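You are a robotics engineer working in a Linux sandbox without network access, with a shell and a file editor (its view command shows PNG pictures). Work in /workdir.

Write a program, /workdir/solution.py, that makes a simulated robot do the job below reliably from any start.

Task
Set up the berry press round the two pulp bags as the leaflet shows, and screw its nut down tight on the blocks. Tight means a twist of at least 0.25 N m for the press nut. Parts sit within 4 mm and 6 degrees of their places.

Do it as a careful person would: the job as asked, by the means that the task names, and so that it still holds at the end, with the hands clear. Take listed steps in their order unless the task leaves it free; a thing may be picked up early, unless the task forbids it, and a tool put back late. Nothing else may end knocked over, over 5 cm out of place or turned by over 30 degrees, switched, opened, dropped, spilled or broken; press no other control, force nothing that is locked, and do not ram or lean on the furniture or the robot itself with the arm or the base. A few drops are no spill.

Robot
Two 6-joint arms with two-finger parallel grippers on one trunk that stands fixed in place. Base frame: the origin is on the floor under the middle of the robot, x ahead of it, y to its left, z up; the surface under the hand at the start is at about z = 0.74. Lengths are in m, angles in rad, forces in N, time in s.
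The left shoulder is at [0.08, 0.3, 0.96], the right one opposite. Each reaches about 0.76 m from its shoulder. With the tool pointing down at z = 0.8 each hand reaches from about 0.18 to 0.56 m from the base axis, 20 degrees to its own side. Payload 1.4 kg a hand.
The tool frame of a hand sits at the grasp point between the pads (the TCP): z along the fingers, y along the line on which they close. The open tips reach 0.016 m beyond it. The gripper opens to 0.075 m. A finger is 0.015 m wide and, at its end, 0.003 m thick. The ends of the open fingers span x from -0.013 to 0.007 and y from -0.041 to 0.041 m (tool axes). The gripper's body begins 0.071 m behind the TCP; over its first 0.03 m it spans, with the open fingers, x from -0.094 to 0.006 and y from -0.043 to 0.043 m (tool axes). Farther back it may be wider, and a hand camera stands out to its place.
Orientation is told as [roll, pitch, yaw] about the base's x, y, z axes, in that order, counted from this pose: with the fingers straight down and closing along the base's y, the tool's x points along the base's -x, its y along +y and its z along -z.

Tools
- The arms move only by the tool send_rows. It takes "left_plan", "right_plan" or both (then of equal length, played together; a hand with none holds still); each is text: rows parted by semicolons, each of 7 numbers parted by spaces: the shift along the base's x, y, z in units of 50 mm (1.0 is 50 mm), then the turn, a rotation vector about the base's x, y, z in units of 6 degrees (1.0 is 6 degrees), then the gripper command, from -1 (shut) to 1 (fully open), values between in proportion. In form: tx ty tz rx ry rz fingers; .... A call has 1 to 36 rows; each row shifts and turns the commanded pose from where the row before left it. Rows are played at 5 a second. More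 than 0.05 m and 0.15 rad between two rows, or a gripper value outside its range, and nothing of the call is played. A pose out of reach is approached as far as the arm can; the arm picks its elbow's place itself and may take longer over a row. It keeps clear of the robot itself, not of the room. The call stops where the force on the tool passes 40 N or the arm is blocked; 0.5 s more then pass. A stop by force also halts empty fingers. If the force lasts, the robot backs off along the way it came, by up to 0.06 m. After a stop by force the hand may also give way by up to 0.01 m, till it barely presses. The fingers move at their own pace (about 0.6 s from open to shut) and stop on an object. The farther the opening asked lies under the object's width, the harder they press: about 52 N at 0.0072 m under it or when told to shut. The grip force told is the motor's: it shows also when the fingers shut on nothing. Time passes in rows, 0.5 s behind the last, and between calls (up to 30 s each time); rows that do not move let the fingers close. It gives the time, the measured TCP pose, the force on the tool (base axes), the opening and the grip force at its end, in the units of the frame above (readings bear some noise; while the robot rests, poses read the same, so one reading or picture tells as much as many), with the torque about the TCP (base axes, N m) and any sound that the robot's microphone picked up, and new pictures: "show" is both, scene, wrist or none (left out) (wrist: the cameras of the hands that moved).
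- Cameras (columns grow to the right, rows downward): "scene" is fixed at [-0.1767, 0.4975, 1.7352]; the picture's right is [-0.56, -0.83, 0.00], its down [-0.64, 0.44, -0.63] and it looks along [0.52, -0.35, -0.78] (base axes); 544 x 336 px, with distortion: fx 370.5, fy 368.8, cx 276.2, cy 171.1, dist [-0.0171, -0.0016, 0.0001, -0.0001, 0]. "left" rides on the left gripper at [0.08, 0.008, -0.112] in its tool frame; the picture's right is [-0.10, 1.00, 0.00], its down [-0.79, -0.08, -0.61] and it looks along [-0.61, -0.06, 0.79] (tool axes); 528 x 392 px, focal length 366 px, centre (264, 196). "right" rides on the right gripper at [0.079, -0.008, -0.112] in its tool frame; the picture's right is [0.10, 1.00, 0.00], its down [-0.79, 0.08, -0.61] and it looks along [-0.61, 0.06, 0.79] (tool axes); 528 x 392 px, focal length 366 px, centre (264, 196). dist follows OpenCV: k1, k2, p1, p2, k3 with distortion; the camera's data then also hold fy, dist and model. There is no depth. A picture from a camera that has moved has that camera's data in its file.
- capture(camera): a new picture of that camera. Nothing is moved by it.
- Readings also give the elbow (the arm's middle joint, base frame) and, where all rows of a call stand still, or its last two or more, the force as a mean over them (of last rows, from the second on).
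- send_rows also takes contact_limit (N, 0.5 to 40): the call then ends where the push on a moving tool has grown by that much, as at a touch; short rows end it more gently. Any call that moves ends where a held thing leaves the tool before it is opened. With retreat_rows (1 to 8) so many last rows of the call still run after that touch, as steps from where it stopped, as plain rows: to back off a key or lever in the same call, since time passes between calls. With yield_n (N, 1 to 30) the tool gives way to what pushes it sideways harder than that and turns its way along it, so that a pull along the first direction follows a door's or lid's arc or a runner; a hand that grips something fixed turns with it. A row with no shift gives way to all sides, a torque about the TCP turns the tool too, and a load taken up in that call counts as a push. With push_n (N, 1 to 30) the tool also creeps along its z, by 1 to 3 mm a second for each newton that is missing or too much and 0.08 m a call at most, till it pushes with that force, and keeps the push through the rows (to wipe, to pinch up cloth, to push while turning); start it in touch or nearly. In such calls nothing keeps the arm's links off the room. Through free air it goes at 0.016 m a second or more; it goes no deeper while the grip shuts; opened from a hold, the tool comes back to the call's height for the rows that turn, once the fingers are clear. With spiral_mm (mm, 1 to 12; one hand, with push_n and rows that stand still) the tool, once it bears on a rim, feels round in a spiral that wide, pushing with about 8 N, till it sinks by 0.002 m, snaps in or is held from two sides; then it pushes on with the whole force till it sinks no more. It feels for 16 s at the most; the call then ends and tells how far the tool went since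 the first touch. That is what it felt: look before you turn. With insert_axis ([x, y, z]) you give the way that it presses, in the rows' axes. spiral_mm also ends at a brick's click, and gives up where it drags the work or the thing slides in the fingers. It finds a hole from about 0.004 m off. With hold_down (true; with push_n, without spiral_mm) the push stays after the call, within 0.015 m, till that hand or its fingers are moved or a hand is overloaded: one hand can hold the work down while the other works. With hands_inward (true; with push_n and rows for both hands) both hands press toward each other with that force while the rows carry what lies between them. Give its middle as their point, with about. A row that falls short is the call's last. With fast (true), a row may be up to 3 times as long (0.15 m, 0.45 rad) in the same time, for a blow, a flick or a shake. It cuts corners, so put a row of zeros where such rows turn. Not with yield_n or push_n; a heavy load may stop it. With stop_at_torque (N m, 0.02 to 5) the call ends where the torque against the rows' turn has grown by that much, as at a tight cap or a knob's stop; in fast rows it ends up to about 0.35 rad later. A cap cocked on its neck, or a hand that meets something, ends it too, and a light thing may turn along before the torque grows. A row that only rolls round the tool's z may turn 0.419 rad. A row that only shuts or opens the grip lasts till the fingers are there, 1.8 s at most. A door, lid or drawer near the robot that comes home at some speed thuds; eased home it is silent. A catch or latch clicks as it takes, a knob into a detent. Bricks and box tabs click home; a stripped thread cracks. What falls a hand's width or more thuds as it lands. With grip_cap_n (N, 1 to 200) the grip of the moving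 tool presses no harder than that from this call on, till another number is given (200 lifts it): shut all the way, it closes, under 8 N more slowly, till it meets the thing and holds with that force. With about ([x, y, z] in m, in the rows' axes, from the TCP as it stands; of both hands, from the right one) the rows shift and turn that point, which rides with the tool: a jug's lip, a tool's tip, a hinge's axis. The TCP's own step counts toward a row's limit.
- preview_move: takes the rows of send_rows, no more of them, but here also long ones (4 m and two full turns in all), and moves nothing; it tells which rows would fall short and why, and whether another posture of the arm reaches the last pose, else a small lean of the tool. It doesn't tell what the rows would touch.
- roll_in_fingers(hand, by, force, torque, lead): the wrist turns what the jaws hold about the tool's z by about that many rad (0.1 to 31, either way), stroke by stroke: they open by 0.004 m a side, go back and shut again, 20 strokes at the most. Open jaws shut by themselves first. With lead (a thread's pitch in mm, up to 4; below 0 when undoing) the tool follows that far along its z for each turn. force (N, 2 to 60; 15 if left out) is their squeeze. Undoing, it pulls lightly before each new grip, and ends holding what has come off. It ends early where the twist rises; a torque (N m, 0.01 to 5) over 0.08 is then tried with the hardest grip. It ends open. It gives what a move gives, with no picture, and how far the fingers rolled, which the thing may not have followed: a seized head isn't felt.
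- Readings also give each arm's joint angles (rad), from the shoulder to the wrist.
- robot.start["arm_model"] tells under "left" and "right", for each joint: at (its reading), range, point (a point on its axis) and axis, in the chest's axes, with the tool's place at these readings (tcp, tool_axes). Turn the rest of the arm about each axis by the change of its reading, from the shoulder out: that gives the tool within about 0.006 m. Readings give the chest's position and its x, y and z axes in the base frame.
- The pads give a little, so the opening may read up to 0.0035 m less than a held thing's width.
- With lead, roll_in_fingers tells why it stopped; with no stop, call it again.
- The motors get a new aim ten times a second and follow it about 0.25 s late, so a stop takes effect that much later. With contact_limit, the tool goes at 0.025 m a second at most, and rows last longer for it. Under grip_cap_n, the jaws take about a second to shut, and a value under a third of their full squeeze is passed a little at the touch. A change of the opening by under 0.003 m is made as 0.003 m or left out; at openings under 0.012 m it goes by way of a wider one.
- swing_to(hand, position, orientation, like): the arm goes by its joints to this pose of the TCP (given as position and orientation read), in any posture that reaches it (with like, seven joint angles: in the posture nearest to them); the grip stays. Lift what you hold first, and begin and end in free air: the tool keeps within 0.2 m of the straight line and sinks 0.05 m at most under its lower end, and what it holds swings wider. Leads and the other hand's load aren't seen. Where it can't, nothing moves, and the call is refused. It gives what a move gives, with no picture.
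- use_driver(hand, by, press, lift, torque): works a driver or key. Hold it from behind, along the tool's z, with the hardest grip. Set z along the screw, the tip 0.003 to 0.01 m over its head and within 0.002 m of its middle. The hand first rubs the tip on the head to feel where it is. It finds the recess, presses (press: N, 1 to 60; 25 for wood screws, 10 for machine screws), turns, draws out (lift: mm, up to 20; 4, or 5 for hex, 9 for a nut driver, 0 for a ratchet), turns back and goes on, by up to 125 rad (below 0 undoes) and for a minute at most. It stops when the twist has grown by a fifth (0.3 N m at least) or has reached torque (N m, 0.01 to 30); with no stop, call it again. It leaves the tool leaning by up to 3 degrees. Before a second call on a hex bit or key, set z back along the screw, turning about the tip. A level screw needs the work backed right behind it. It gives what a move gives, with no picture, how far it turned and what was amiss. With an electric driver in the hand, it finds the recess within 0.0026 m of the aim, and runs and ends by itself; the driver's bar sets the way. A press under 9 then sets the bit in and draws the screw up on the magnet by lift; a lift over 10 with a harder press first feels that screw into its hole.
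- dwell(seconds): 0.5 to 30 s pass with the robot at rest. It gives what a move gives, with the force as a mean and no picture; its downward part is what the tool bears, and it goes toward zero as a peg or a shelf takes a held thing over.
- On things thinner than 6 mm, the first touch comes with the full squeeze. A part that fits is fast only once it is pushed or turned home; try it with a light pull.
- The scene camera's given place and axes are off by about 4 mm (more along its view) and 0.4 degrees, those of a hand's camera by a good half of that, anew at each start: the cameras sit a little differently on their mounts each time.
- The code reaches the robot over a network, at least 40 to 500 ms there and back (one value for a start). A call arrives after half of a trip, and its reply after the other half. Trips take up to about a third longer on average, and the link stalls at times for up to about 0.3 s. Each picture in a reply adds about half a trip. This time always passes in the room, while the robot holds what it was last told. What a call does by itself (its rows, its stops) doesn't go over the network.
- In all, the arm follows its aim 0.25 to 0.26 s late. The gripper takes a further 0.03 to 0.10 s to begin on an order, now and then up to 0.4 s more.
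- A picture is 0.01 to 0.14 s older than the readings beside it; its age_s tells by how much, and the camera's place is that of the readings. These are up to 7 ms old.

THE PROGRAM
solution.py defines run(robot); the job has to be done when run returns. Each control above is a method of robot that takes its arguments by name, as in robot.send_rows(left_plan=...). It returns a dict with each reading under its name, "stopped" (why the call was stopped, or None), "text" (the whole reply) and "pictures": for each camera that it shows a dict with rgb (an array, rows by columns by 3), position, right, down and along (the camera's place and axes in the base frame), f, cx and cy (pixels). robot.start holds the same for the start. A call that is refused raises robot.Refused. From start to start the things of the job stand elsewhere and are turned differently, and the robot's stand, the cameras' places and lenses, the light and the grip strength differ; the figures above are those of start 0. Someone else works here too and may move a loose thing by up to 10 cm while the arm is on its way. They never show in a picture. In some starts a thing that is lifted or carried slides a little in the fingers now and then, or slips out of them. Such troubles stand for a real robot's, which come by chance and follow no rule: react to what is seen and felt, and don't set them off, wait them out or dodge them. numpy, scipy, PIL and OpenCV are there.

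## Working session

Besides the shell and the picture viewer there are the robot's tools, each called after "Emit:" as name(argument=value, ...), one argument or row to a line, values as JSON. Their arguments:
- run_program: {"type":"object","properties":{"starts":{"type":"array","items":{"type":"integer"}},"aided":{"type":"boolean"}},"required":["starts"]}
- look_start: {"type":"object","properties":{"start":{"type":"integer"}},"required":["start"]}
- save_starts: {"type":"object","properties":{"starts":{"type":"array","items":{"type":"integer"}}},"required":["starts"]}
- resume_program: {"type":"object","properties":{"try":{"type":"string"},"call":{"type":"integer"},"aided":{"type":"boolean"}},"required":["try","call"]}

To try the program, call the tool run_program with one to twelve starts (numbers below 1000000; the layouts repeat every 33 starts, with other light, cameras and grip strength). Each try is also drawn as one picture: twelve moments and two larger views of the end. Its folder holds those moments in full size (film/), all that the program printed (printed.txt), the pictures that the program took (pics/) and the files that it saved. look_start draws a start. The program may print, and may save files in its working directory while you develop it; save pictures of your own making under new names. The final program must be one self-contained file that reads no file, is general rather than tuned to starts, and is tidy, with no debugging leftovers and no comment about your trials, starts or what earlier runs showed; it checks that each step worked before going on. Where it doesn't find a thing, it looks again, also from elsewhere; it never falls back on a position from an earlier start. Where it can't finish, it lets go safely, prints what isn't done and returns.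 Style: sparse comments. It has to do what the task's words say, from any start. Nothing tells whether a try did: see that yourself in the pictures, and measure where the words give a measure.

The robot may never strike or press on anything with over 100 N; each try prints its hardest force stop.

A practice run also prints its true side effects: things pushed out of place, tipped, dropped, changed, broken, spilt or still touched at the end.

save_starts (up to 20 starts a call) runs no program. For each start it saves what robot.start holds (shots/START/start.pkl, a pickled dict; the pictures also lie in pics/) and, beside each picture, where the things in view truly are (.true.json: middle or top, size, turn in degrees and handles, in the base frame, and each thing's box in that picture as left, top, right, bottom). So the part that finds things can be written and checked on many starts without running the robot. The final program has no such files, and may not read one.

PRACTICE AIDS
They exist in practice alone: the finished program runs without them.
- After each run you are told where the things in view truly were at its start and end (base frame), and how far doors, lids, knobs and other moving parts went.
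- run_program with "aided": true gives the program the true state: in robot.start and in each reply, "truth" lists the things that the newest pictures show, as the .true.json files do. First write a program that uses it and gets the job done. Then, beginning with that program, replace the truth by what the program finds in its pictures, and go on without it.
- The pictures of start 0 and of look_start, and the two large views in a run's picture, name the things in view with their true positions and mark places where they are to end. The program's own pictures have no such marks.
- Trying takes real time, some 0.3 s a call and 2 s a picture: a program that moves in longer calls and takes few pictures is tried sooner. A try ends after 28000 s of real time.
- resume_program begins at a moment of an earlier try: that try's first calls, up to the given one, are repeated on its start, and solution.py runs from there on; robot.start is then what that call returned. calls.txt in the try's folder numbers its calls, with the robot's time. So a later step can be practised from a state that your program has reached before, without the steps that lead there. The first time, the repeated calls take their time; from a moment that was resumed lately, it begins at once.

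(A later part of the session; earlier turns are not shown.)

```bash
cd /workdir; cat src/p92_job.py dev/dbg.py dev/lib.py dev/ov.py dev/t4.py dev/mot1.py; cat solution.py
```

```text
# ---------------------------------------------------------------- the job

# postures of the left arm, high over the table, from which the two cameras between them see all of it
TOUR = np.array([[0.2, -0.08, 1.71, 1.36, 1.75, 0.61], [-0.17, 0.09, 1.49, 1.37, 0.98, 1.44],
                 [-0.14, -0.21, 1.59, 1.32, 1.48, 1.72], [-0.46, 0.39, 0.99, 1.32, 1.54, 1.77],
                 [-0.42, 0.23, 1.27, 1.36, 1.72, 0.57], [-0.47, -0.11, 1.82, 1.31, 1.31, -1.43]])
PARTS = dict(leaflet=1, bag=2, half=2, loaded_holder=1, board=2, block=2, nut=1)
GRIP_FORCE = dict(bag=30, half=45, staple=25, board=30, block=30, nut=40)
FRESH_GRIP = spread((2, 1, 2), (2, 3, 2))
SLIDE = spread((2, 0.3, 2), (0.5, 3, 0.5))
LET_GO = spread(2, (2, 2, 3))


class Setback(Exception):
    """A step went wrong in a way that a fresh look and a new try may mend."""


class Job:
    def __init__(self, robot):
        self.driver = Driver(robot)
        self.arms = self.driver.arms
        self.scene = Scene(self.arms)
        self.planner = Planner(self.scene)

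    def other(self, arm):
        return self.arms[arm is self.arms[0]]

    def see(self, shots):
        """Takes pictures into the estimate, and returns each thing's best fit."""
        for arm in self.arms:
            if arm.load:
                self.scene.loosen(arm.load, SLIDE)
        fits = [self.scene.observe(shot) for shot in shots]
        return {t: max((f[t] for f in fits), key=lambda fit: (fit.good, fit.count)) for t in self.scene.things}

    def follow(self, arm, corners, pace, look=False, hold=3, **options):
        reply = self.driver.play({arm: self.driver.paced(arm, corners, pace)}, hold, look=look, **options)
        if arm.load and arm.opening < 0.003:
            raise Setback(f"the {arm.load.kind} slipped from the {arm.side} hand")
        if reply["halted"]:
            raise Setback(f"the {arm.side} arm was stopped: {reply['stopped']}")
        return reply["shots"]

    def travel(self, arm, goal, look=False):
        corners = self.planner.route(arm, goal)
        if corners is None and self.park(self.other(arm)):
            corners = self.planner.route(arm, goal)
        if corners is None:
            raise Setback(f"the {arm.side} arm has no clear way")
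        return self.follow(arm, corners, 0.03, look)

    def park(self, arm):
        if np.abs(arm.q - arm.own(TOUR[0])).max() < 0.1:
            return False
        self.travel(arm, arm.own(TOUR[0]))
        return True

    def slide(self, arm, T, pace=0.01, look=False, **options):
        """Moves the hand in a straight line to its true pose T."""
        q = arm.reach(between(arm.hand(), T, 5))[1:]
        if arm.slack(q).min() < 0:
            raise Setback(f"the {arm.side} arm can't reach")
        return self.follow(arm, q, pace, look, **options)

    def settle(self, arm, T, within=0.0012):
        for _ in range(3):
            error = gap(arm.hand(), T)
            if norm(error[:3]) + 0.06 * norm(error[3:]) < within:
                break
            self.slide(arm, T, 0.005)

    def tour(self, jitter):
        shots = []
        for arm in self.arms:
            arm.asked = 0
            if self.scene.table is not None:
                self.park(arm)
        for q in TOUR + jitter * self.planner.rng.uniform(-1, 1, TOUR.shape) * (0.1, 0, 0, 0.1, 0.25, 0.25):
            paths = {arm: self.driver.paced(arm, [arm.own(q)], 0.035) for arm in self.arms}
            shots += self.driver.play(paths, 3, look=True)["shots"]
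        return shots

    def survey(self):
        scene, shots = self.scene, []
        for attempt in range(3):
            shots = self.tour(attempt > 0) + shots[:12]
            if not scene.things:
                find_press(scene, shots)
            if scene.things:
                hull = Hull(scene, shots)
                scene.table = hull.table()
                for thing in scene.things:
                    hull.clear(thing.shape, thing.T)
                for kind, count in PARTS.items():
                    for _ in range(count - len(scene.of(kind))):
                        find_part(scene, shots, hull, kind, 0.45)
                recalibrate(scene, shots)
                if all(len(scene.of(kind)) == count for kind, count in PARTS.items()):
                    holder = scene.of("loaded_holder")[0]
                    holder.kind, holder.shape = "holder", SHAPES["holder"]
                    for x in SEATS:
                        scene.add("staple", holder.T @ pose(p=(x * MM, 0, 4 * MM)), spread((4, 4, 0.5), (1, 1, 3)))
                    return
        raise Trouble("not all parts were found")

    def pick(self, arm, thing, grip):
        grips = GRIPS[thing.kind]
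        target, width = lambda: thing.T @ grips.T[grip], grips.width[grip]
        self.park(self.other(arm))
        arm.asked = min(width + PICK_GAP, WIDEST)
        self.scene.loosen(thing, spread((3, 3, 0), (0, 0, 2)))
        if not self.see(self.travel(arm, arm.reach(shifted(target(), LIFT)), True))[thing].good:
            raise Setback(f"the {thing.kind} is not where it was")
        self.settle(arm, shifted(target(), LIFT), 0.003)
        if self.see(self.slide(arm, target(), look=True))[thing].bad:
            raise Setback(f"the {thing.kind} is not where it was")
        self.settle(arm, target())
        self.driver.jaws(arm, 0, 6, grip_cap_n=GRIP_FORCE[thing.kind])
        if abs(arm.opening - width) > 0.008:
            raise Setback(f"the {thing.kind} was not gripped")
        arm.load = thing
        self.scene.put(thing, inv(grips.T[grip]), FRESH_GRIP, arm)
        if not self.see(self.slide(arm, shifted(arm.hand(), LIFT), look=True))[thing].good:
            raise Setback(f"the {thing.kind} is not seen in the hand")

    def put(self, arm, site):
        thing, helper = arm.load, self.other(arm)
        target = lambda shift=0: shifted(site.where(), shift) @ inv(thing.T)
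        shots = self.travel(arm, arm.reach(target(site.entry[0])), True)
        self.see(shots)
        watched = len(site.entry) > 1 and self.watch(helper, thing, arm.bodies(arm.reach(target()), arm.opening))
        for shift in site.entry[1:]:
            self.see(self.slide(arm, target(shift), look=True) + ([self.driver.capture(helper)] if watched else []))
            self.settle(arm, target(shift))
        self.slide(arm, target(-0.0005 * UP), 0.005, free=False)
        self.let_go(arm)
        return self.see(self.slide(arm, shifted(arm.hand(), LIFT), look=True) + ([self.driver.capture(helper)] if watched else []))[thing]

    def watch(self, arm, thing, others=()):
        q = self.planner.watching(arm, thing, others)
        if q is not None:
            arm.asked = 0
            self.see(self.travel(arm, q, True))
        return q is not None

    def let_go(self, arm):
        thing, arm.load = arm.load, None
        self.scene.put(thing, thing.where(), LET_GO)
        self.driver.jaws(arm, arm.opening + RELEASE_GAP + 0.001, 3)

    def install(self, kind):
        sides = [1, -1]
        for _ in range(8):
            things = [t for t in self.scene.of(kind) if not t.placed]
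            sites = [s for side in sides[:1 if kind in ("staple", "block") else 2] for s in sites_of(self.scene, kind, side)]
            move = self.planner.choose(things, sites, stands_of(self.scene) if kind == "staple" else None)
            if move is None:
                raise Trouble(f"no way to move a {kind}")
            arm, thing, grip, site = move
            self.pick(arm, thing, grip)
            self.put(arm, site)
            if site.side:
                thing.placed = True
                sides.remove(site.side)
            if not sides:
                return
exec(open('/workdir/dev/lib.py').read())
import traceback, os
class Tap:
    def __init__(s, r): s.r = r; s.start = r.start; s.Refused = r.Refused; s.n = 0; s.truth = {}; s.last = r.start
    def __getattr__(s, k):
        def f(**kw):
            o = getattr(s.r, k)(**kw); s.n += 1
            if 'left_position' in o: s.last = o
            s.truth = o.get('truth') or s.truth
            return o
        return f
def tilt(G): return round(math.acos(np.clip(-G[2,2],-1,1))/DEG)
def f6(g): return '[%.1f %.1f %.1f|%.1f %.1f %.1f]' % (*(g[:3]*1e3), *(g[3:]/DEG))
class Dbg(Job):
    def __init__(s, robot):
        s.tap = Tap(robot); super().__init__(s.tap); s.ims = []; s.t0 = time.time(); s.logf = open('log.txt', 'w'); os.makedirs('ov', exist_ok=True)
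        s.mot = []; send = s.driver.send
        def logged(commands, look=False, **o):
            pre = {a: (a.q.copy(), a.command.copy(), a.bias.copy()) for a in commands}; r = send(commands, look, **o)
            for a, c in commands.items(): s.mot.append(dict(n=s.tap.n, side=a.side, pre=pre[a], cmd=c, q=a.q.copy(), load=a.load and a.load.kind, F=r[a.side + '_contact_force']))
            pickle.dump(s.mot, open('mot.pkl', 'wb')); return r
        s.driver.send = logged
    def log(s, *a): print('c%d %ds' % (s.tap.n, time.time()-s.t0), *a, file=s.logf, flush=True)
    def see(s, shots):
        before = {t: t.T for t in s.scene.things}
        fits = super().see(shots)
        for sh in shots:
            cv2.imwrite('ov/%03d_%s.jpg' % (s.tap.n, sh.arm.side), picture(s.scene, sh, 1)[..., ::-1], [1, 92]); cv2.imwrite('ov/%03d_%s_raw.jpg' % (s.tap.n, sh.arm.side), sh.view.rgb[..., ::-1], [1, 97])
        t = getattr(s, 'focus', None)
        if t in fits: s.log('  see', ''.join(sh.arm.side[0] for sh in shots), t.kind, 'n%d e%.2f c%.2f' % (fits[t].count, fits[t].edges, fits[t].colour), f6(gap(before[t], t.T)),
              ' '.join('BAD:%s' % x.kind for x, f in fits.items() if f.bad))
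        return fits
    def follow(s, arm, corners, pace, look=False, hold=3, **o):
        r = super().follow(arm, corners, pace, look, hold, **o)
        s.log('  move', arm.side[0], len(corners), f6(gap(arm.hand(np.array(corners[-1])), arm.hand())), 'F', np.round(s.tap.last[arm.side + '_contact_force']), 'op %.1f' % (arm.opening*1e3))
        return r
    def pick(s, arm, thing, grip):
        s.focus = thing; G = GRIPS[thing.kind].T[grip]
        s.log('PICK', thing.kind, arm.side, 'at', thing.middle(), 'grip', G[:3, 3]*1e3, 'tilt', tilt(G), 'width', GRIPS[thing.kind].width[grip]*1e3)
        return super().pick(arm, thing, grip)
    def put(s, arm, site):
        thing = arm.load; s.log('PUT', thing.kind, site.side, site.where()[:3, 3])
        r = super().put(arm, site)
        s.log('  result', f6(gap(site.where(), thing.T)))
        return r
    def let_go(s, arm):
        s.log('  let go'); return super().let_go(arm)
    def save(s, name):
        d = s.driver; r, d.robot = d.robot, None
        pickle.dump(dict(call=s.tap.n, arms=[{k: v for k, v in a.__dict__.items() if k not in ('load','view')} for a in s.arms], P=s.scene.P, table=s.scene.table, tone=[d.tone[a] for a in s.arms],
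                         things=[(t.kind, t.T, t.slot, t.placed) for t in s.scene.things]), open(name + '.pkl', 'wb'))
        d.robot = r; s.log('SAVED', name)
    def load(s, path):
        o = pickle.load(open(path, 'rb'))
        for a, v, t in zip(s.arms, o['arms'], o['tone']): a.__dict__.update(v); s.driver.tone[a] = t
        for a in s.arms: s.driver.capture(a)
        s.scene.P, s.scene.table = o['P'], o['table']; s.scene.things = []
        for k, T, slot, placed in o['things']:
            t = Thing(k, T, slot); t.placed = placed; s.scene.things.append(t)
        s.scene.posture = {a: a.q for a in s.arms}; s.tap.n = o['call']
import glob, pickle, json, sys, time
sys.path.insert(0,'/workdir/dev')
for _f in sorted(glob.glob('/workdir/src/p[0-9]*.py')): exec(compile(open(_f).read(),_f,'exec'))
from show import pics, sheet
np.set_printoptions(linewidth=200,precision=3,suppress=True)
def overlay(view, eye, things, scale=2, gamma=0.8, solid=False):
    r = Render(view, eye, things)
    im = cv2.resize((255 * (view.rgb / 255.) ** gamma).astype(np.uint8), None, fx=scale, fy=scale, interpolation=cv2.INTER_CUBIC)
    if solid:
        m=cv2.resize(r.solid[r.face].astype(np.float32),im.shape[1::-1],interpolation=cv2.INTER_NEAREST)
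        im[cv2.morphologyEx(m,cv2.MORPH_GRADIENT,np.ones((2,2)))>0]=(255,255,0)
    for k, (s, T) in enumerate(things):
        e = r.edges(k, 4.0)
        if e is None: continue
        for u, v in view.project(apply(inv(eye) @ T, e['points'])):
            cv2.circle(im, (int((u + .5) * scale * 8 - 4), int((v + .5) * scale * 8 - 4)), 7, (0, 255, 0), -1, cv2.LINE_AA, 3)
    return im
KIND={'pulp bag':'bag','basket half':'half','half-round board':'board','press block':'block','press nut':'nut','staple holder':'holder','brass staple':'staple','leaflet':'leaflet'}
class Fake:
    def __init__(s,start): s.start=start
def replay(run):
    L=pickle.load(open(f'/workdir/runs/{run}/log.pkl','rb')); d=Driver(Fake(L[0])); shots=[]; truth={}
    for o in L:
        for t in o.get('truth',[]): truth[t['name'],tuple(np.round(t['centre'],2))]=t
    sc=Scene(d.arms)
    for o in L[1:]:
        if 'left_position' in o:
            for a in d.arms: a.update(o)
        for a in d.arms:
            if a.side in o.get('pictures',{}): shots.append(d.shot(a,o['pictures'][a.side]))
    return d,sc,shots,[t for t in truth.values() if t['name'] in KIND]
def compare(sc,truth):
    out=[]
    for t in truth:
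        k=KIND[t['name']]; c=np.array(t['centre']); S=[x for x in sc.things if x.kind.endswith(k)]
        if not S: out.append(k+' MISSING'); continue
        x=min(S,key=lambda x:norm(x.middle()[:2]-c[:2])); per=360 if k in('bag','half','board','leaflet') else 180
        out.append('%s %s %.1f'%(k,((x.middle()-c)[:2]*1e3).round(1),(yaw_of(x.where())/DEG-t['yaw']+per/2)%per-per/2))
    return ' | '.join(out)
def picture(sc,shot,scale=1):
    r=sc.render(shot); return overlay(shot.view,shot.eye,r.things,scale)
import sys,cv2,glob
sys.path.insert(0,'/workdir/dev')
from show import sheet
# ov.py run cols scale crop(x0,y0,x1,y1|all) names...
run=glob.glob('/workdir/runs/'+sys.argv[1]+'*')[0]; cols=int(sys.argv[2]); sc=float(sys.argv[3]); crop=None if sys.argv[4]=='all' else list(map(int,sys.argv[4].split(',')))
ims=[];lab=[]
for n in sys.argv[5:]:
    raw=n.endswith('!'); n=n.rstrip('!'); k=int(n[:-1]); side='left' if n[-1]=='l' else 'right'
    f=f'{run}/ov/{k:03d}_{side}_raw.jpg' if raw else f'{run}/ov/{k:03d}_{side}.jpg'
    im=cv2.imread(f)
    if im is None: print('no',f); continue
    im=im[...,::-1]
    if raw: im=(255*(im/255.)**0.75).astype('uint8')
    if crop: im=im[crop[1]:crop[3],crop[0]:crop[2]]
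    ims.append(im); lab.append(n)
sheet(ims,'a.png',cols,lab,sc)
from lib import *
L=pickle.load(open('/workdir/dev/layouts.pkl','rb'))
PARK=np.array([0.2, -0.08, 1.71, 1.36, 1.75, 0.61])
KNOWN={0:(.49,.03),4:(.49,-.07),2:(.59,-.02),32:(.54,.13),7:(.44,-.07),11:(.54,.03),12:(.49,-.12),20:(.49,.03),26:(.54,-.07)}
def build(s):
    st=pickle.load(open(f'/workdir/shots/{s}/start.pkl','rb'))
    arms=[Arm(st,x) for x in SIDES]; sc=Scene(arms)
    for a in arms: a.q=PARK if a.sign>0 else PARK*[-1,1,1,1,-1,-1]+[0,0,0,0,math.pi,0]
    px,py=np.round((L[s]['press']-(0.49,0.03))/0.05)*0.05+(0.49,0.03)
    pr=sc.add('press',flat(px,py,TABLE),STANDING); sc.table=np.array([(0.2,-0.65),(0.95,0.62)])
    for t in L[s]['things']:
        k=KIND[t['name']]; T=flat(*t['centre'][:2],t['foot_top_z'][0],t['yaw']*DEG)@pose(p=-SHAPES[k].centre*(1,1,0))
        sc.add(k,T,STANDING)
    C=np.array([(px+a,py+b) for a in(-.05,0,.05) for b in(-.05,0,.05)]); C=C[np.argsort(norm(C-L[s]['press']))]
    d=apart(pr.shape,flat(*C.T,TABLE),[(t.shape,t.T) for t in sc.things[1:]],0.01)
    pr.T=flat(*KNOWN.get(s,C[np.argmax(d>0.006)]),TABLE)
    return sc
def tilt(G): return round(math.acos(-G[2,2])/DEG)
if __name__=='__main__':
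  for s in map(int,sys.argv[1:]):
    sc=build(s); pl=Planner(sc); out=[]; t0=time.time()
    for kind in PLACES:
        sides=[1,-1]
        while sides:
            things=[t for t in sc.of(kind) if not t.placed]
            if not things: out.append(kind+' none'); break
            use=sides if kind in('bag','half','board') else sides[:1]
            S={x:sd for sd in use for x in sites_of(sc,kind,sd)}
            m=pl.choose(things,list(S),stands_of(sc) if kind=='staple' else None)
            if m is None and kind!='staple' and out[-1:]!=['x']:
                t1=time.time(); r=pl.shove(things[0])
                if r: out.append('SHOVE%s(%d,%.0fmm,tilt%d,%.0fs)'%(r[0].side[0],wrap(yaw_of(r[2])-yaw_of(things[0].T))/DEG,norm(r[1][-1,:3,3]-r[1][0,:3,3])*1e3,tilt(r[1][0]),time.time()-t1)); things[0].T=r[2]
                if r and len(out)<25: continue
            if m is None:
                can=[np.isfinite(pl.grip_cost(a,t)).sum() for t in things for a in sc.arms]
                out.append('%s FAIL%s'%(kind.upper(),[int(c) for c in can])); t=things[0]; t.T=place_of(sc,kind,sides.pop(0)); t.placed=True; continue
            arm,t,g,site=m; G=GRIPS[kind].T[g]
            out.append('%s%s%s%d'%(kind[:3],('+%.1f'%site.cost if site.cost else '') if site.side else '~',arm.side[0].upper(),tilt(G)))
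            t.T=site.where()
            if site.side: t.placed=True; t.T=place_of(sc,kind,S[site]); sides.remove(S[site])
            if len(out)>40: break
    print(s,sc.things[0].T[:2,3],' '.join(out),'%.0fs'%(time.time()-t0),flush=True)
from lib import *
st=pickle.load(open('/workdir/shots/3/start.pkl','rb')); A={s:Arm(st,s) for s in SIDES}
def jac(arm,q,p):
    T=arm.forward(np.vstack([q,q+np.eye(6)*1e-5]))[3]; P=apply(T,p); return ((P[1:]-P[0])*1e5).T
rows=[]
for run in sys.argv[1:]:
    for m in pickle.load(open(f'/workdir/runs/{run}/mot.pkl','rb')):
        q0,c0,b=m['pre']; c=m['cmd']; q=m['q']
        rows.append(dict(m,run=run,lag=c[-1]-q,dq=q-q0,dc=c[-1]-c0,late=c[-1]-np.vstack([c0,c])[max(len(c)-8,0)],J=jac(A[m['side']],q,np.zeros(3)),Jh=jac(A[m['side']],q,np.array([-0.044,0,-0.09]))))
if __name__=='__main__':
  for r in rows[12:75]:
    print(r['n'],r['side'][0],(r['load'] or '-')[:4],len(r['cmd']),'lag',np.round(r['lag']*1e3).astype(int),'dq',np.round(np.clip(r['dq'],-.099,.099)*1e3).astype(int),'dc',np.round(np.clip(r['dc'],-.099,.099)*1e3).astype(int),'lev',np.round(r['Jh'][2,1:3],2))
import sys
sys.path.insert(0, '/workdir/dev')
exec(open('/workdir/dev/dbg.py').read())
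def tr(j): return [(t['centre'], t['yaw'], t['tilt']) for t in j.tap.truth if t['name'] == 'press nut']
def run(robot):
    robot.start = pickle.load(open('/workdir/shots/3/start.pkl', 'rb'))
    j = Dbg(robot); j.load('/workdir/runs/015_start3/s11.pkl')
    try:
        sc = j.scene; nut = sc.of('nut')[0]; j.focus = nut; arm, helper = j.arms; arm.asked = 0
        c = nut.T[:3, 3]; h = math.atan2(*(c - arm.foot)[1::-1])
        a0 = h + 35 * DEG + (yaw_of(nut.T) - h - 35 * DEG - 20 * DEG) % math.pi + 20 * DEG
        R = turn(UP, h) @ turn(Y, -44 * DEG) @ DOWN
        at = lambda az, ahead=0: pose(R, c + np.array([0.044 * np.cos(az) + ahead * np.sin(az), 0.044 * np.sin(az) - ahead * np.cos(az), 0.016]) - R @ TIP)
        j.travel(arm, arm.reach(shifted(at(a0 + 28 * DEG), 0.028 * UP))); j.slide(arm, at(a0 + 28 * DEG))
        az = a0 + 28 * DEG
        for k in range(24):
            tip = apply(arm.hand(), TIP) - c; now = math.atan2(tip[1], tip[0])
            ahead = 0.012 if k < 8 else 0.012 + (k - 7) * 0.004
            q = arm.reach(at(now - (ahead / 0.044 if k < 8 else 0), 0 if k < 8 else ahead))
            last = arm.command + arm.bias
            cmd = np.linspace(last, q, 3)[1:] - arm.bias
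            o = j.driver.send({arm: np.vstack([cmd] + [cmd[-1:]] * 3)})
            j.see([j.driver.capture(helper)])
            tip = apply(arm.hand(), TIP) - c; now = math.atan2(tip[1], tip[0]); tg = np.array([math.sin(now), -math.cos(now), 0])
            j.log('step', k, 'az %.0f r %.1f z %.1f' % (now / DEG, norm(tip[:2]) * 1e3, tip[2] * 1e3), 'Ft %.1f' % (-tg @ o['left_mean force']), np.round(o['left_mean force']), 'lag', np.round((arm.command - arm.q) * 1e3), tr(j), o['stopped'], [l for l in o['text'].split('\n') if not l.startswith(('left', 'right', 'chest', 'clock'))])
            if o['stopped']: break
        j.slide(arm, shifted(arm.hand(), 0.03 * UP))
    except Exception as e:
        j.log(traceback.format_exc()[-600:]); print(repr(e))
```

View /workdir/start0/pics/000_scene.png

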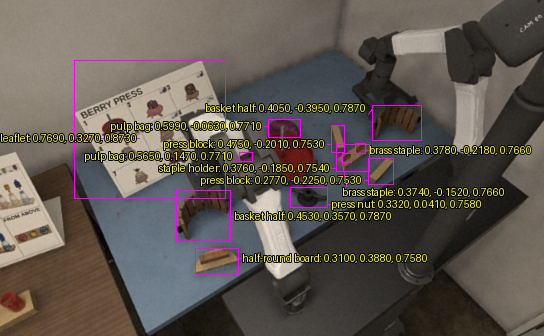

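```bash
cd /workdir; ls v runs; cat runs/013_start3/log.txt | cut -c1-170 | head -150
```

```text
runs:
003_start0
004_start0
005_start0
006_start0
007_start4
008_start0
008_start7
009_start0
010_start2
010_start32
011_start11
011_start12
011_start20
011_start26
011_start3
011_start7
012_start3
013_start3
013_start31
014_start3
015_start3
016_start3

v:
a.png
b.png
c6 31s SURVEY [0.494 0.027 0.74 ] [ 0.23  -0.575  0.935  0.64 ]
c6 32s PICK bag right at [ 0.712 -0.111  0.771] grip [33.583 34.296 50.135] tilt 49 width 47.16642371182581
c7 42s   move l 1 [0.4 0.2 -0.7|0.0 0.2 -0.0] F [-2. -2. -2.] op 0.0
c8 47s   move r 1 [1.5 -2.1 -0.0|-0.2 -0.4 0.0] F [-13.  -2.   1.] op 66.8
c8 47s   see r bag n104 e0.75 c0.92 [-0.1 -3.7 0.0|0.0 0.1 -0.0] 
c9 48s   move r 4 [-0.8 -0.4 -3.0|-0.3 0.4 -0.1] F [ 0.  0. -4.] op 66.8
c10 49s   move r 4 [-0.9 -0.5 -1.1|0.0 0.3 -0.0] F [-2.  0. -2.] op 66.8
c11 52s   move r 4 [-0.8 0.1 -3.2|0.0 0.4 0.1] F [ 6.  0. -1.] op 66.8
c11 52s   see r bag n137 e0.54 c0.83 [-1.0 -0.8 0.0|-0.1 -0.0 -0.3] 
c12 53s   move r 4 [-0.2 -0.6 -1.4|0.1 0.2 0.2] F [-1.  1. -2.] op 66.8
c13 54s   move r 4 [0.1 -0.4 1.2|-0.2 -0.2 0.0] F [-3. -0. -1.] op 66.8
c14 55s   move r 4 [4.0 0.4 6.2|0.0 -1.0 0.1] F [ 0. -0.  2.] op 66.8
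c16 62s   move r 4 [-8.7 -2.1 -9.1|-0.6 2.3 -0.2] F [-2.  0. -6.] op 49.4
c16 62s   see r bag n130 e0.65 c0.87 [4.7 -0.3 3.2|-0.6 1.6 -2.2] 
c16 62s PUT bag 1 [0.494 0.027 0.785]
c17 70s   move r 3 [-4.5 0.6 -4.1|0.0 1.6 0.7] F [ 3.  5. -2.] op 49.4
c17 70s   see r bag n132 e0.62 c0.90 [1.1 0.1 2.3|-0.3 1.9 -0.2] 
c18 80s   move l 1 [3.5 0.2 -0.6|0.2 -0.9 0.3] F [-10.  -0.   0.] op 0.0
c18 80s   see l bag n97 e0.77 c0.87 [0.1 -0.1 -3.2|-0.2 -1.8 0.4] BAD:leaflet
c19 84s   move r 4 [-1.7 -0.5 -1.0|0.2 0.8 0.2] F [-1. -1. -1.] op 49.4
c20 85s   see rl bag n131 e0.62 c0.90 [0.6 -0.0 1.2|0.2 1.1 0.3] 
c21 87s   move r 4 [-1.3 1.7 -0.7|-0.1 0.4 0.6] F [ 4.  5. -4.] op 49.4
c22 89s   move r 4 [0.1 -0.5 -1.3|-0.1 0.2 -0.1] F [ 2.  0. -4.] op 49.4
c23 90s   move r 4 [-1.2 0.0 -1.6|-0.1 0.3 0.2] F [ 5.  6. -4.] op 49.4
c24 92s   move r 4 [0.1 -0.1 1.4|-0.1 0.1 -0.2] F [0. 1. 2.] op 49.5
c24 92s   let go
c26 96s   move r 4 [5.8 3.2 5.6|1.1 -1.7 -0.6] F [ 0.  1. -4.] op 58.5
c27 97s   see rl bag n97 e0.81 c0.91 [-1.4 0.6 -0.8|1.5 1.3 -2.4] 
c27 97s   result [-1.9 0.7 0.1|1.4 1.4 -2.5]
c27 98s PICK bag left at [0.554 0.187 0.771] grip [ 33.583 -33.677  59.883] tilt 42 width 47.16642371182581
c28 102s   move r 3 [1.1 -1.9 -0.0|-0.7 -0.8 0.1] F [ 3. -1.  2.] op 58.5
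c29 105s   move l 1 [-2.6 0.4 1.3|-0.2 0.7 -0.3] F [-5. -1.  0.] op 67.3
c29 105s   see l bag n100 e0.78 c0.96 [1.0 0.1 0.0|0.1 0.0 0.3] 
c30 107s   move l 4 [1.2 -1.0 0.7|-0.2 -0.3 0.1] F [-2. -0.  1.] op 67.3
c31 109s   move l 4 [-0.6 -0.6 -1.9|-0.3 -0.3 0.0] F [ 1. -1.  2.] op 67.3
c31 109s   see l bag n149 e0.61 c0.89 [-0.0 0.5 0.0|0.0 -0.0 -0.1] 
c32 111s   move l 4 [-1.5 -0.6 0.8|-0.1 0.6 0.1] F [-10.  -1.   0.] op 67.3
c33 112s   move l 4 [-0.4 0.1 0.2|-0.2 -0.0 -0.1] F [5. 0. 0.] op 67.3
c35 117s   move l 4 [-1.8 2.9 -3.9|1.1 0.6 -0.1] F [ 1. -0. -5.] op 45.6
c35 118s   see l bag n136 e0.59 c0.88 [-3.1 1.7 0.8|-3.4 0.5 -0.5] 
c35 118s PUT bag -1 [0.495 0.026 0.785]
c37 128s   move l 3 [-8.1 1.0 -4.8|0.4 1.8 -0.8] F [ 0.  1. -0.] op 45.5
c37 128s   see l bag n135 e0.62 c0.84 [0.2 0.7 -0.8|-0.8 0.3 0.2] 
c38 137s   move r 1 [4.2 0.4 1.3|-0.4 -1.1 -0.1] F [-5. -1.  0.] op 0.0
c38 137s   see r bag n87 e0.74 c0.86 [1.4 0.1 -2.9|-0.2 -0.6 -0.4] 
c39 141s   move l 4 [-1.5 2.5 -2.1|0.7 1.1 -0.2] F [-0. -0. -0.] op 45.5
c40 142s   see lr bag n139 e0.54 c0.81 [0.2 0.6 -0.1|-0.8 0.7 -0.3] 
c41 144s   move l 4 [-0.9 1.5 -2.7|0.6 0.7 0.1] F [-0. -1. -4.] op 45.5
c42 146s   move l 4 [-1.5 1.1 -2.2|0.3 0.4 -0.1] F [ 1. -3. -7.] op 45.5
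c43 148s   move l 4 [-0.1 0.6 -0.6|0.1 0.2 0.0] F [-2. -0. -7.] op 45.5
c44 151s   move l 4 [0.6 0.5 1.7|-0.2 -0.2 0.2] F [-1.  0.  2.] op 45.5
c44 151s   let go
c46 155s   move l 4 [4.7 -4.3 6.3|-1.3 -1.7 -0.0] F [ 1.  0. -2.] op 54.5
c47 156s   see lr bag n102 e0.66 c0.94 [-1.5 -0.1 -0.3|-0.6 1.4 0.6] 
c47 156s   result [-1.1 0.4 0.9|-0.8 1.2 0.7]
c47 156s SAVED bag
c47 157s PICK half left at [0.498 0.357 0.788] grip [68.647 16.319 97.811] tilt 14 width 8.6
c48 160s   move r 1 [-1.5 -1.3 -1.8|-0.3 0.3 -0.2] F [ 4. -1.  3.] op 0.0
c49 164s   move l 3 [4.5 2.4 2.9|0.8 -1.2 0.0] F [-6. -2. -1.] op 29.9
c49 164s   see l half n418 e0.73 c0.88 [-0.0 0.7 0.0|-0.1 0.0 -0.3] 
c50 166s   move l 4 [1.1 1.0 1.1|0.2 -0.3 0.4] F [ 0. -1.  2.] op 29.9
c51 168s   move l 4 [0.1 -0.0 0.0|0.2 -0.4 0.2] F [ 0. -1.  2.] op 29.9
c51 168s   see l half n637 e0.68 c0.84 [0.1 -0.1 0.0|-0.0 0.1 0.1] 
c52 169s   move l 4 [-0.5 0.1 -0.9|0.1 0.2 0.3] F [-3. -1.  0.] op 29.9
c53 170s   move l 4 [2.0 0.6 1.3|0.2 -0.3 -0.2] F [-6. -2. -1.] op 29.9
c54 172s   move l 4 [1.8 0.4 1.1|0.2 -0.3 -0.1] F [0. 0. 1.] op 29.9
c56 178s   move l 4 [-1.9 -0.9 -1.0|0.0 0.5 -0.1] F [ 1.  0. -4.] op 8.7
c56 178s   see l half n622 e0.69 c0.85 [1.5 -0.4 0.1|0.2 0.2 -0.2] 
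c56 178s PUT half 1 [0.496 0.026 0.78 ]
c57 185s   move l 3 [-1.3 1.3 -1.1|0.3 0.4 -0.3] F [-9.  4. -4.] op 8.7
c57 185s   see l half n599 e0.65 c0.82 [0.0 0.0 0.3|-0.0 0.0 0.0] 
c58 192s   move r 1 [0.1 0.9 0.2|-0.1 -0.2 -0.1] F [-4. -3. -1.] op 0.0
c58 192s   see r half n623 e0.65 c0.82 [-0.3 -0.0 0.8|-0.5 -0.3 -0.0] 
c59 195s   move l 4 [-0.1 -0.6 -1.2|0.3 0.2 -0.1] F [ 2. -1.  0.] op 8.7
c60 197s   see lr half n528 e0.66 c0.82 [0.2 -0.0 -0.4|0.4 0.3 -0.0] 
c61 199s   move l 4 [-1.1 -0.3 -0.9|0.2 0.3 -0.1] F [ 7. -3. -2.] op 8.7
c62 202s   move l 4 [0.9 0.6 0.1|-0.1 0.1 -0.0] F [ 7. -3.  0.] op 8.7
c63 203s   move l 4 [-1.4 -0.4 -1.0|0.1 0.3 -0.1] F [ 8. -3. -2.] op 8.7
c64 205s   move l 4 [0.3 0.9 0.6|-0.1 0.1 0.1] F [ 6. -3.  4.] op 8.7
c64 205s   let go
c66 209s   move l 4 [2.0 0.6 2.5|-0.2 -0.5 0.0] F [-8.  3. -2.] op 17.7
c67 210s   see lr half n413 e0.66 c0.79 [0.3 0.2 -0.2|0.1 -0.2 -0.2] 
c67 210s   result [0.5 1.1 -0.0|0.1 -0.1 -0.1]
c67 210s PICK half right at [ 0.59  -0.352  0.788] grip [ 68.654 -16.284  98.093] tilt 21 width 8.6
c68 213s   move l 1 [-2.6 -0.3 -1.0|-0.2 -0.1 0.0] F [ 3. -1.  2.] op 17.7
c69 218s   move r 1 [-0.1 -0.2 1.8|-0.2 -0.1 -0.2] F [-10.   1.  -3.] op 29.0
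c69 218s   see r half n401 e0.71 c0.89 [-1.0 -3.5 -0.0|-0.1 -0.0 -0.2] 
c70 219s   move r 4 [-0.7 -0.4 -2.7|0.1 0.1 -0.0] F [ 9. -1.  2.] op 29.0
c71 220s   move r 4 [0.9 0.6 0.0|0.1 -0.1 0.0] F [ 2. -0. -1.] op 29.0
c72 223s   move r 4 [0.4 -0.3 1.1|0.1 -0.0 0.0] F [0. 0. 2.] op 29.0
c72 223s   see r half n618 e0.68 c0.87 [-0.3 0.3 0.0|0.0 0.0 -0.0] 
c73 224s   move r 4 [0.5 -0.1 0.8|-0.1 0.0 0.1] F [4. 0. 1.] op 29.0
c75 231s   move r 4 [-3.3 -0.1 -2.6|0.1 0.9 -0.2] F [-0.  0. -5.] op 8.7
c75 231s   see r half n631 e0.67 c0.89 [-1.6 0.3 -3.5|-0.2 -0.1 -0.3] 
c75 231s PUT half -1 [0.495 0.026 0.78 ]
c76 239s   move r 3 [-1.1 1.1 1.1|0.1 0.3 0.1] F [-1. -1. -1.] op 8.7
c76 240s   see r half n602 e0.69 c0.91 [0.4 -0.1 -0.1|0.1 0.2 -0.1] 
c77 247s   move l 1 [0.5 -1.8 -0.4|-0.2 0.1 0.2] F [-6.  2. -2.] op 0.0
c77 248s   see l half n526 e0.70 c0.90 [0.1 -0.0 0.8|0.3 0.0 0.1] 
c78 252s   move r 4 [-1.2 -0.2 0.0|0.0 0.1 0.4] F [-2. -2. -0.] op 8.7
c79 253s   see rl half n552 e0.67 c0.91 [-0.2 -0.1 -0.4|-0.2 -0.0 -0.1] 
c80 256s   move r 4 [-1.0 -1.1 0.3|-0.1 0.1 0.1] F [1. 1. 0.] op 8.7
c81 258s   move r 4 [0.2 0.2 0.5|0.0 -0.2 0.1] F [-8. -5. -3.] op 8.7
c82 263s   move r 4 [-0.7 0.2 0.5|-0.2 0.2 0.1] F [-2. -1.  2.] op 8.7
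c82 263s   let go
c84 269s   move r 4 [3.0 1.2 1.9|0.3 -0.5 -0.0] F [-1. -1. -2.] op 17.7
c85 270s   see rl half n316 e0.72 c0.88 [1.0 0.7 0.1|-0.3 -0.2 0.0] 
c85 270s   result [0.0 0.8 -0.2|-0.5 -0.0 0.2]
c85 270s SAVED half
c85 272s PICK staple right at [ 0.305 -0.175  0.766] grip [ 0.     6.691 49.311] tilt 14 width 33.6
c86 277s   move l 1 [0.5 -0.2 1.4|0.1 -0.2 -0.2] F [2. 0. 2.] op 0.0
c87 282s   move r 3 [-1.7 -0.0 -1.1|0.2 -0.1 -0.0] F [-4. -1.  1.] op 53.7
c87 282s   see r staple n54 e0.85 c0.88 [0.3 0.5 -0.1|0.2 -0.4 0.9] 
c88 286s   move r 4 [0.3 1.0 0.9|-0.0 -0.2 -0.2] F [-2. -1.  3.] op 53.7
c88 286s   see r staple n64 e0.85 c0.90 [0.6 0.4 -0.0|0.2 -0.7 0.0] 
c89 288s   move r 4 [1.3 0.0 0.5|0.0 0.0 -0.3] F [ 4.  3. -2.] op 53.7
c90 289s   move r 4 [-1.4 -0.4 -0.4|0.1 0.1 -0.1] F [ 4.  2. -3.] op 53.7
c91 290s   move r 4 [-0.6 0.3 -0.1|-0.0 -0.1 -0.0] F [ 0.  0. -1.] op 53.7
c93 298s   move r 4 [0.6 -0.6 0.8|0.0 0.0 -0.1] F [ 0.  1. -5.] op 33.5
c93 298s   see r staple n92 e0.79 c0.87 [-1.1 0.3 2.7|0.0 2.8 -0.2] 
c93 298s PUT staple None [0.412 0.027 0.84 ]
c94 306s   move r 3 [-0.2 -0.1 -1.5|-0.2 -0.2 -0.1] F [-7. -7. -3.] op 33.5
c94 306s   see r staple n93 e0.75 c0.89 [-0.1 0.0 0.3|-0.3 0.2 -0.1] 
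c95 314s   move l 1 [-0.3 0.5 -0.7|-0.2 -0.1 0.2] F [ 2. -1.  2.] op 0.0
c95 314s   see l staple n52 e0.65 c0.70 [2.1 -0.3 -4.3|-0.2 -0.5 -0.1] 
c96 317s   move r 4 [1.5 0.7 -1.1|0.4 -0.0 -0.2] F [0. 0. 2.] op 33.5
c97 318s   see rl staple n91 e0.74 c0.86 [0.0 -0.1 0.5|0.1 0.5 -0.1] 
c98 320s   move r 4 [0.4 0.2 -1.1|-0.4 -0.0 0.1] F [ 5.  6. -0.] op 33.5
c99 322s   move r 4 [-0.1 -1.0 -0.7|0.0 0.0 0.0] F [-0. -0. -3.] op 33.5
c100 324s   move r 4 [-0.5 0.8 1.3|0.0 -0.0 0.2] F [-6. -7. -3.] op 33.5
c101 327s   move r 4 [0.2 0.2 -1.7|0.1 -0.0 0.1] F [2. 2. 0.] op 33.5
c101 327s   let go
c103 332s   move r 4 [-0.7 -1.3 -2.9|-0.2 0.2 -0.1] F [-1. -1. -2.] op 42.5
c104 333s   see rl staple n55 e0.85 c0.81 [0.6 0.4 -2.0|0.3 -1.5 -0.8] 
c104 333s   result [1.0 0.8 -4.3|0.4 -1.5 -0.6]
c104 334s PICK staple left at [0.412 0.027 0.858] grip [ 0.     3.676 48.883] tilt 42 width 33.6
c105 339s   move r 1 [-0.4 0.6 1.9|-0.1 -0.0 0.3] F [ 3. -1.  2.] op 42.5
c106 343s   move l 1 [0.9 -0.8 -0.9|-0.2 0.1 -0.1] F [-3.  4. -0.] op 53.4
c106 343s   see l staple n68 e0.84 c0.85 [1.3 -0.2 -0.2|-0.2 -1.0 -0.8] 
c107 348s   move l 4 [-1.2 -0.1 -1.6|0.4 0.7 0.0] F [-1.  1.  4.] op 53.4
c107 348s   see l staple n69 e0.65 c0.82 [0.0 0.0 -0.3|-0.1 0.6 -0.3] 
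c108 352s   move l 4 [0.7 1.2 0.4|0.2 -0.0 0.1] F [-3.  1. -0.] op 53.4
c109 355s   move l 4 [-0.4 -0.1 -0.1|0.1 -0.0 -0.2] F [-1.  1.  1.] op 53.4
c111 365s   move l 4 [0.1 1.2 -0.4|0.1 0.1 0.1] F [-1.  0. -3.] op 33.4
c111 365s   see l staple n118 e0.69 c0.89 [-0.8 -0.7 3.1|0.4 4.8 0.1] 
c111 365s PUT staple 1 [0.578 0.024 0.84 ]
c112 373s   move l 3 [-2.0 0.1 -1.0|0.1 0.2 -0.1] F [-7.  5. -3.] op 33.4
c112 373s   see l staple n49 e0.62 c0.69 [-0.7 -0.1 2.5|1.4 2.4 0.1] 
c113 381s   move r 1 [0.7 1.0 -0.7|-0.1 0.3 0.0] F [-6. -2. -0.] op 0.0
c113 382s   see r staple n50 e0.65 c0.75 [1.0 0.2 -4.4|0.5 -3.6 0.2] 
```

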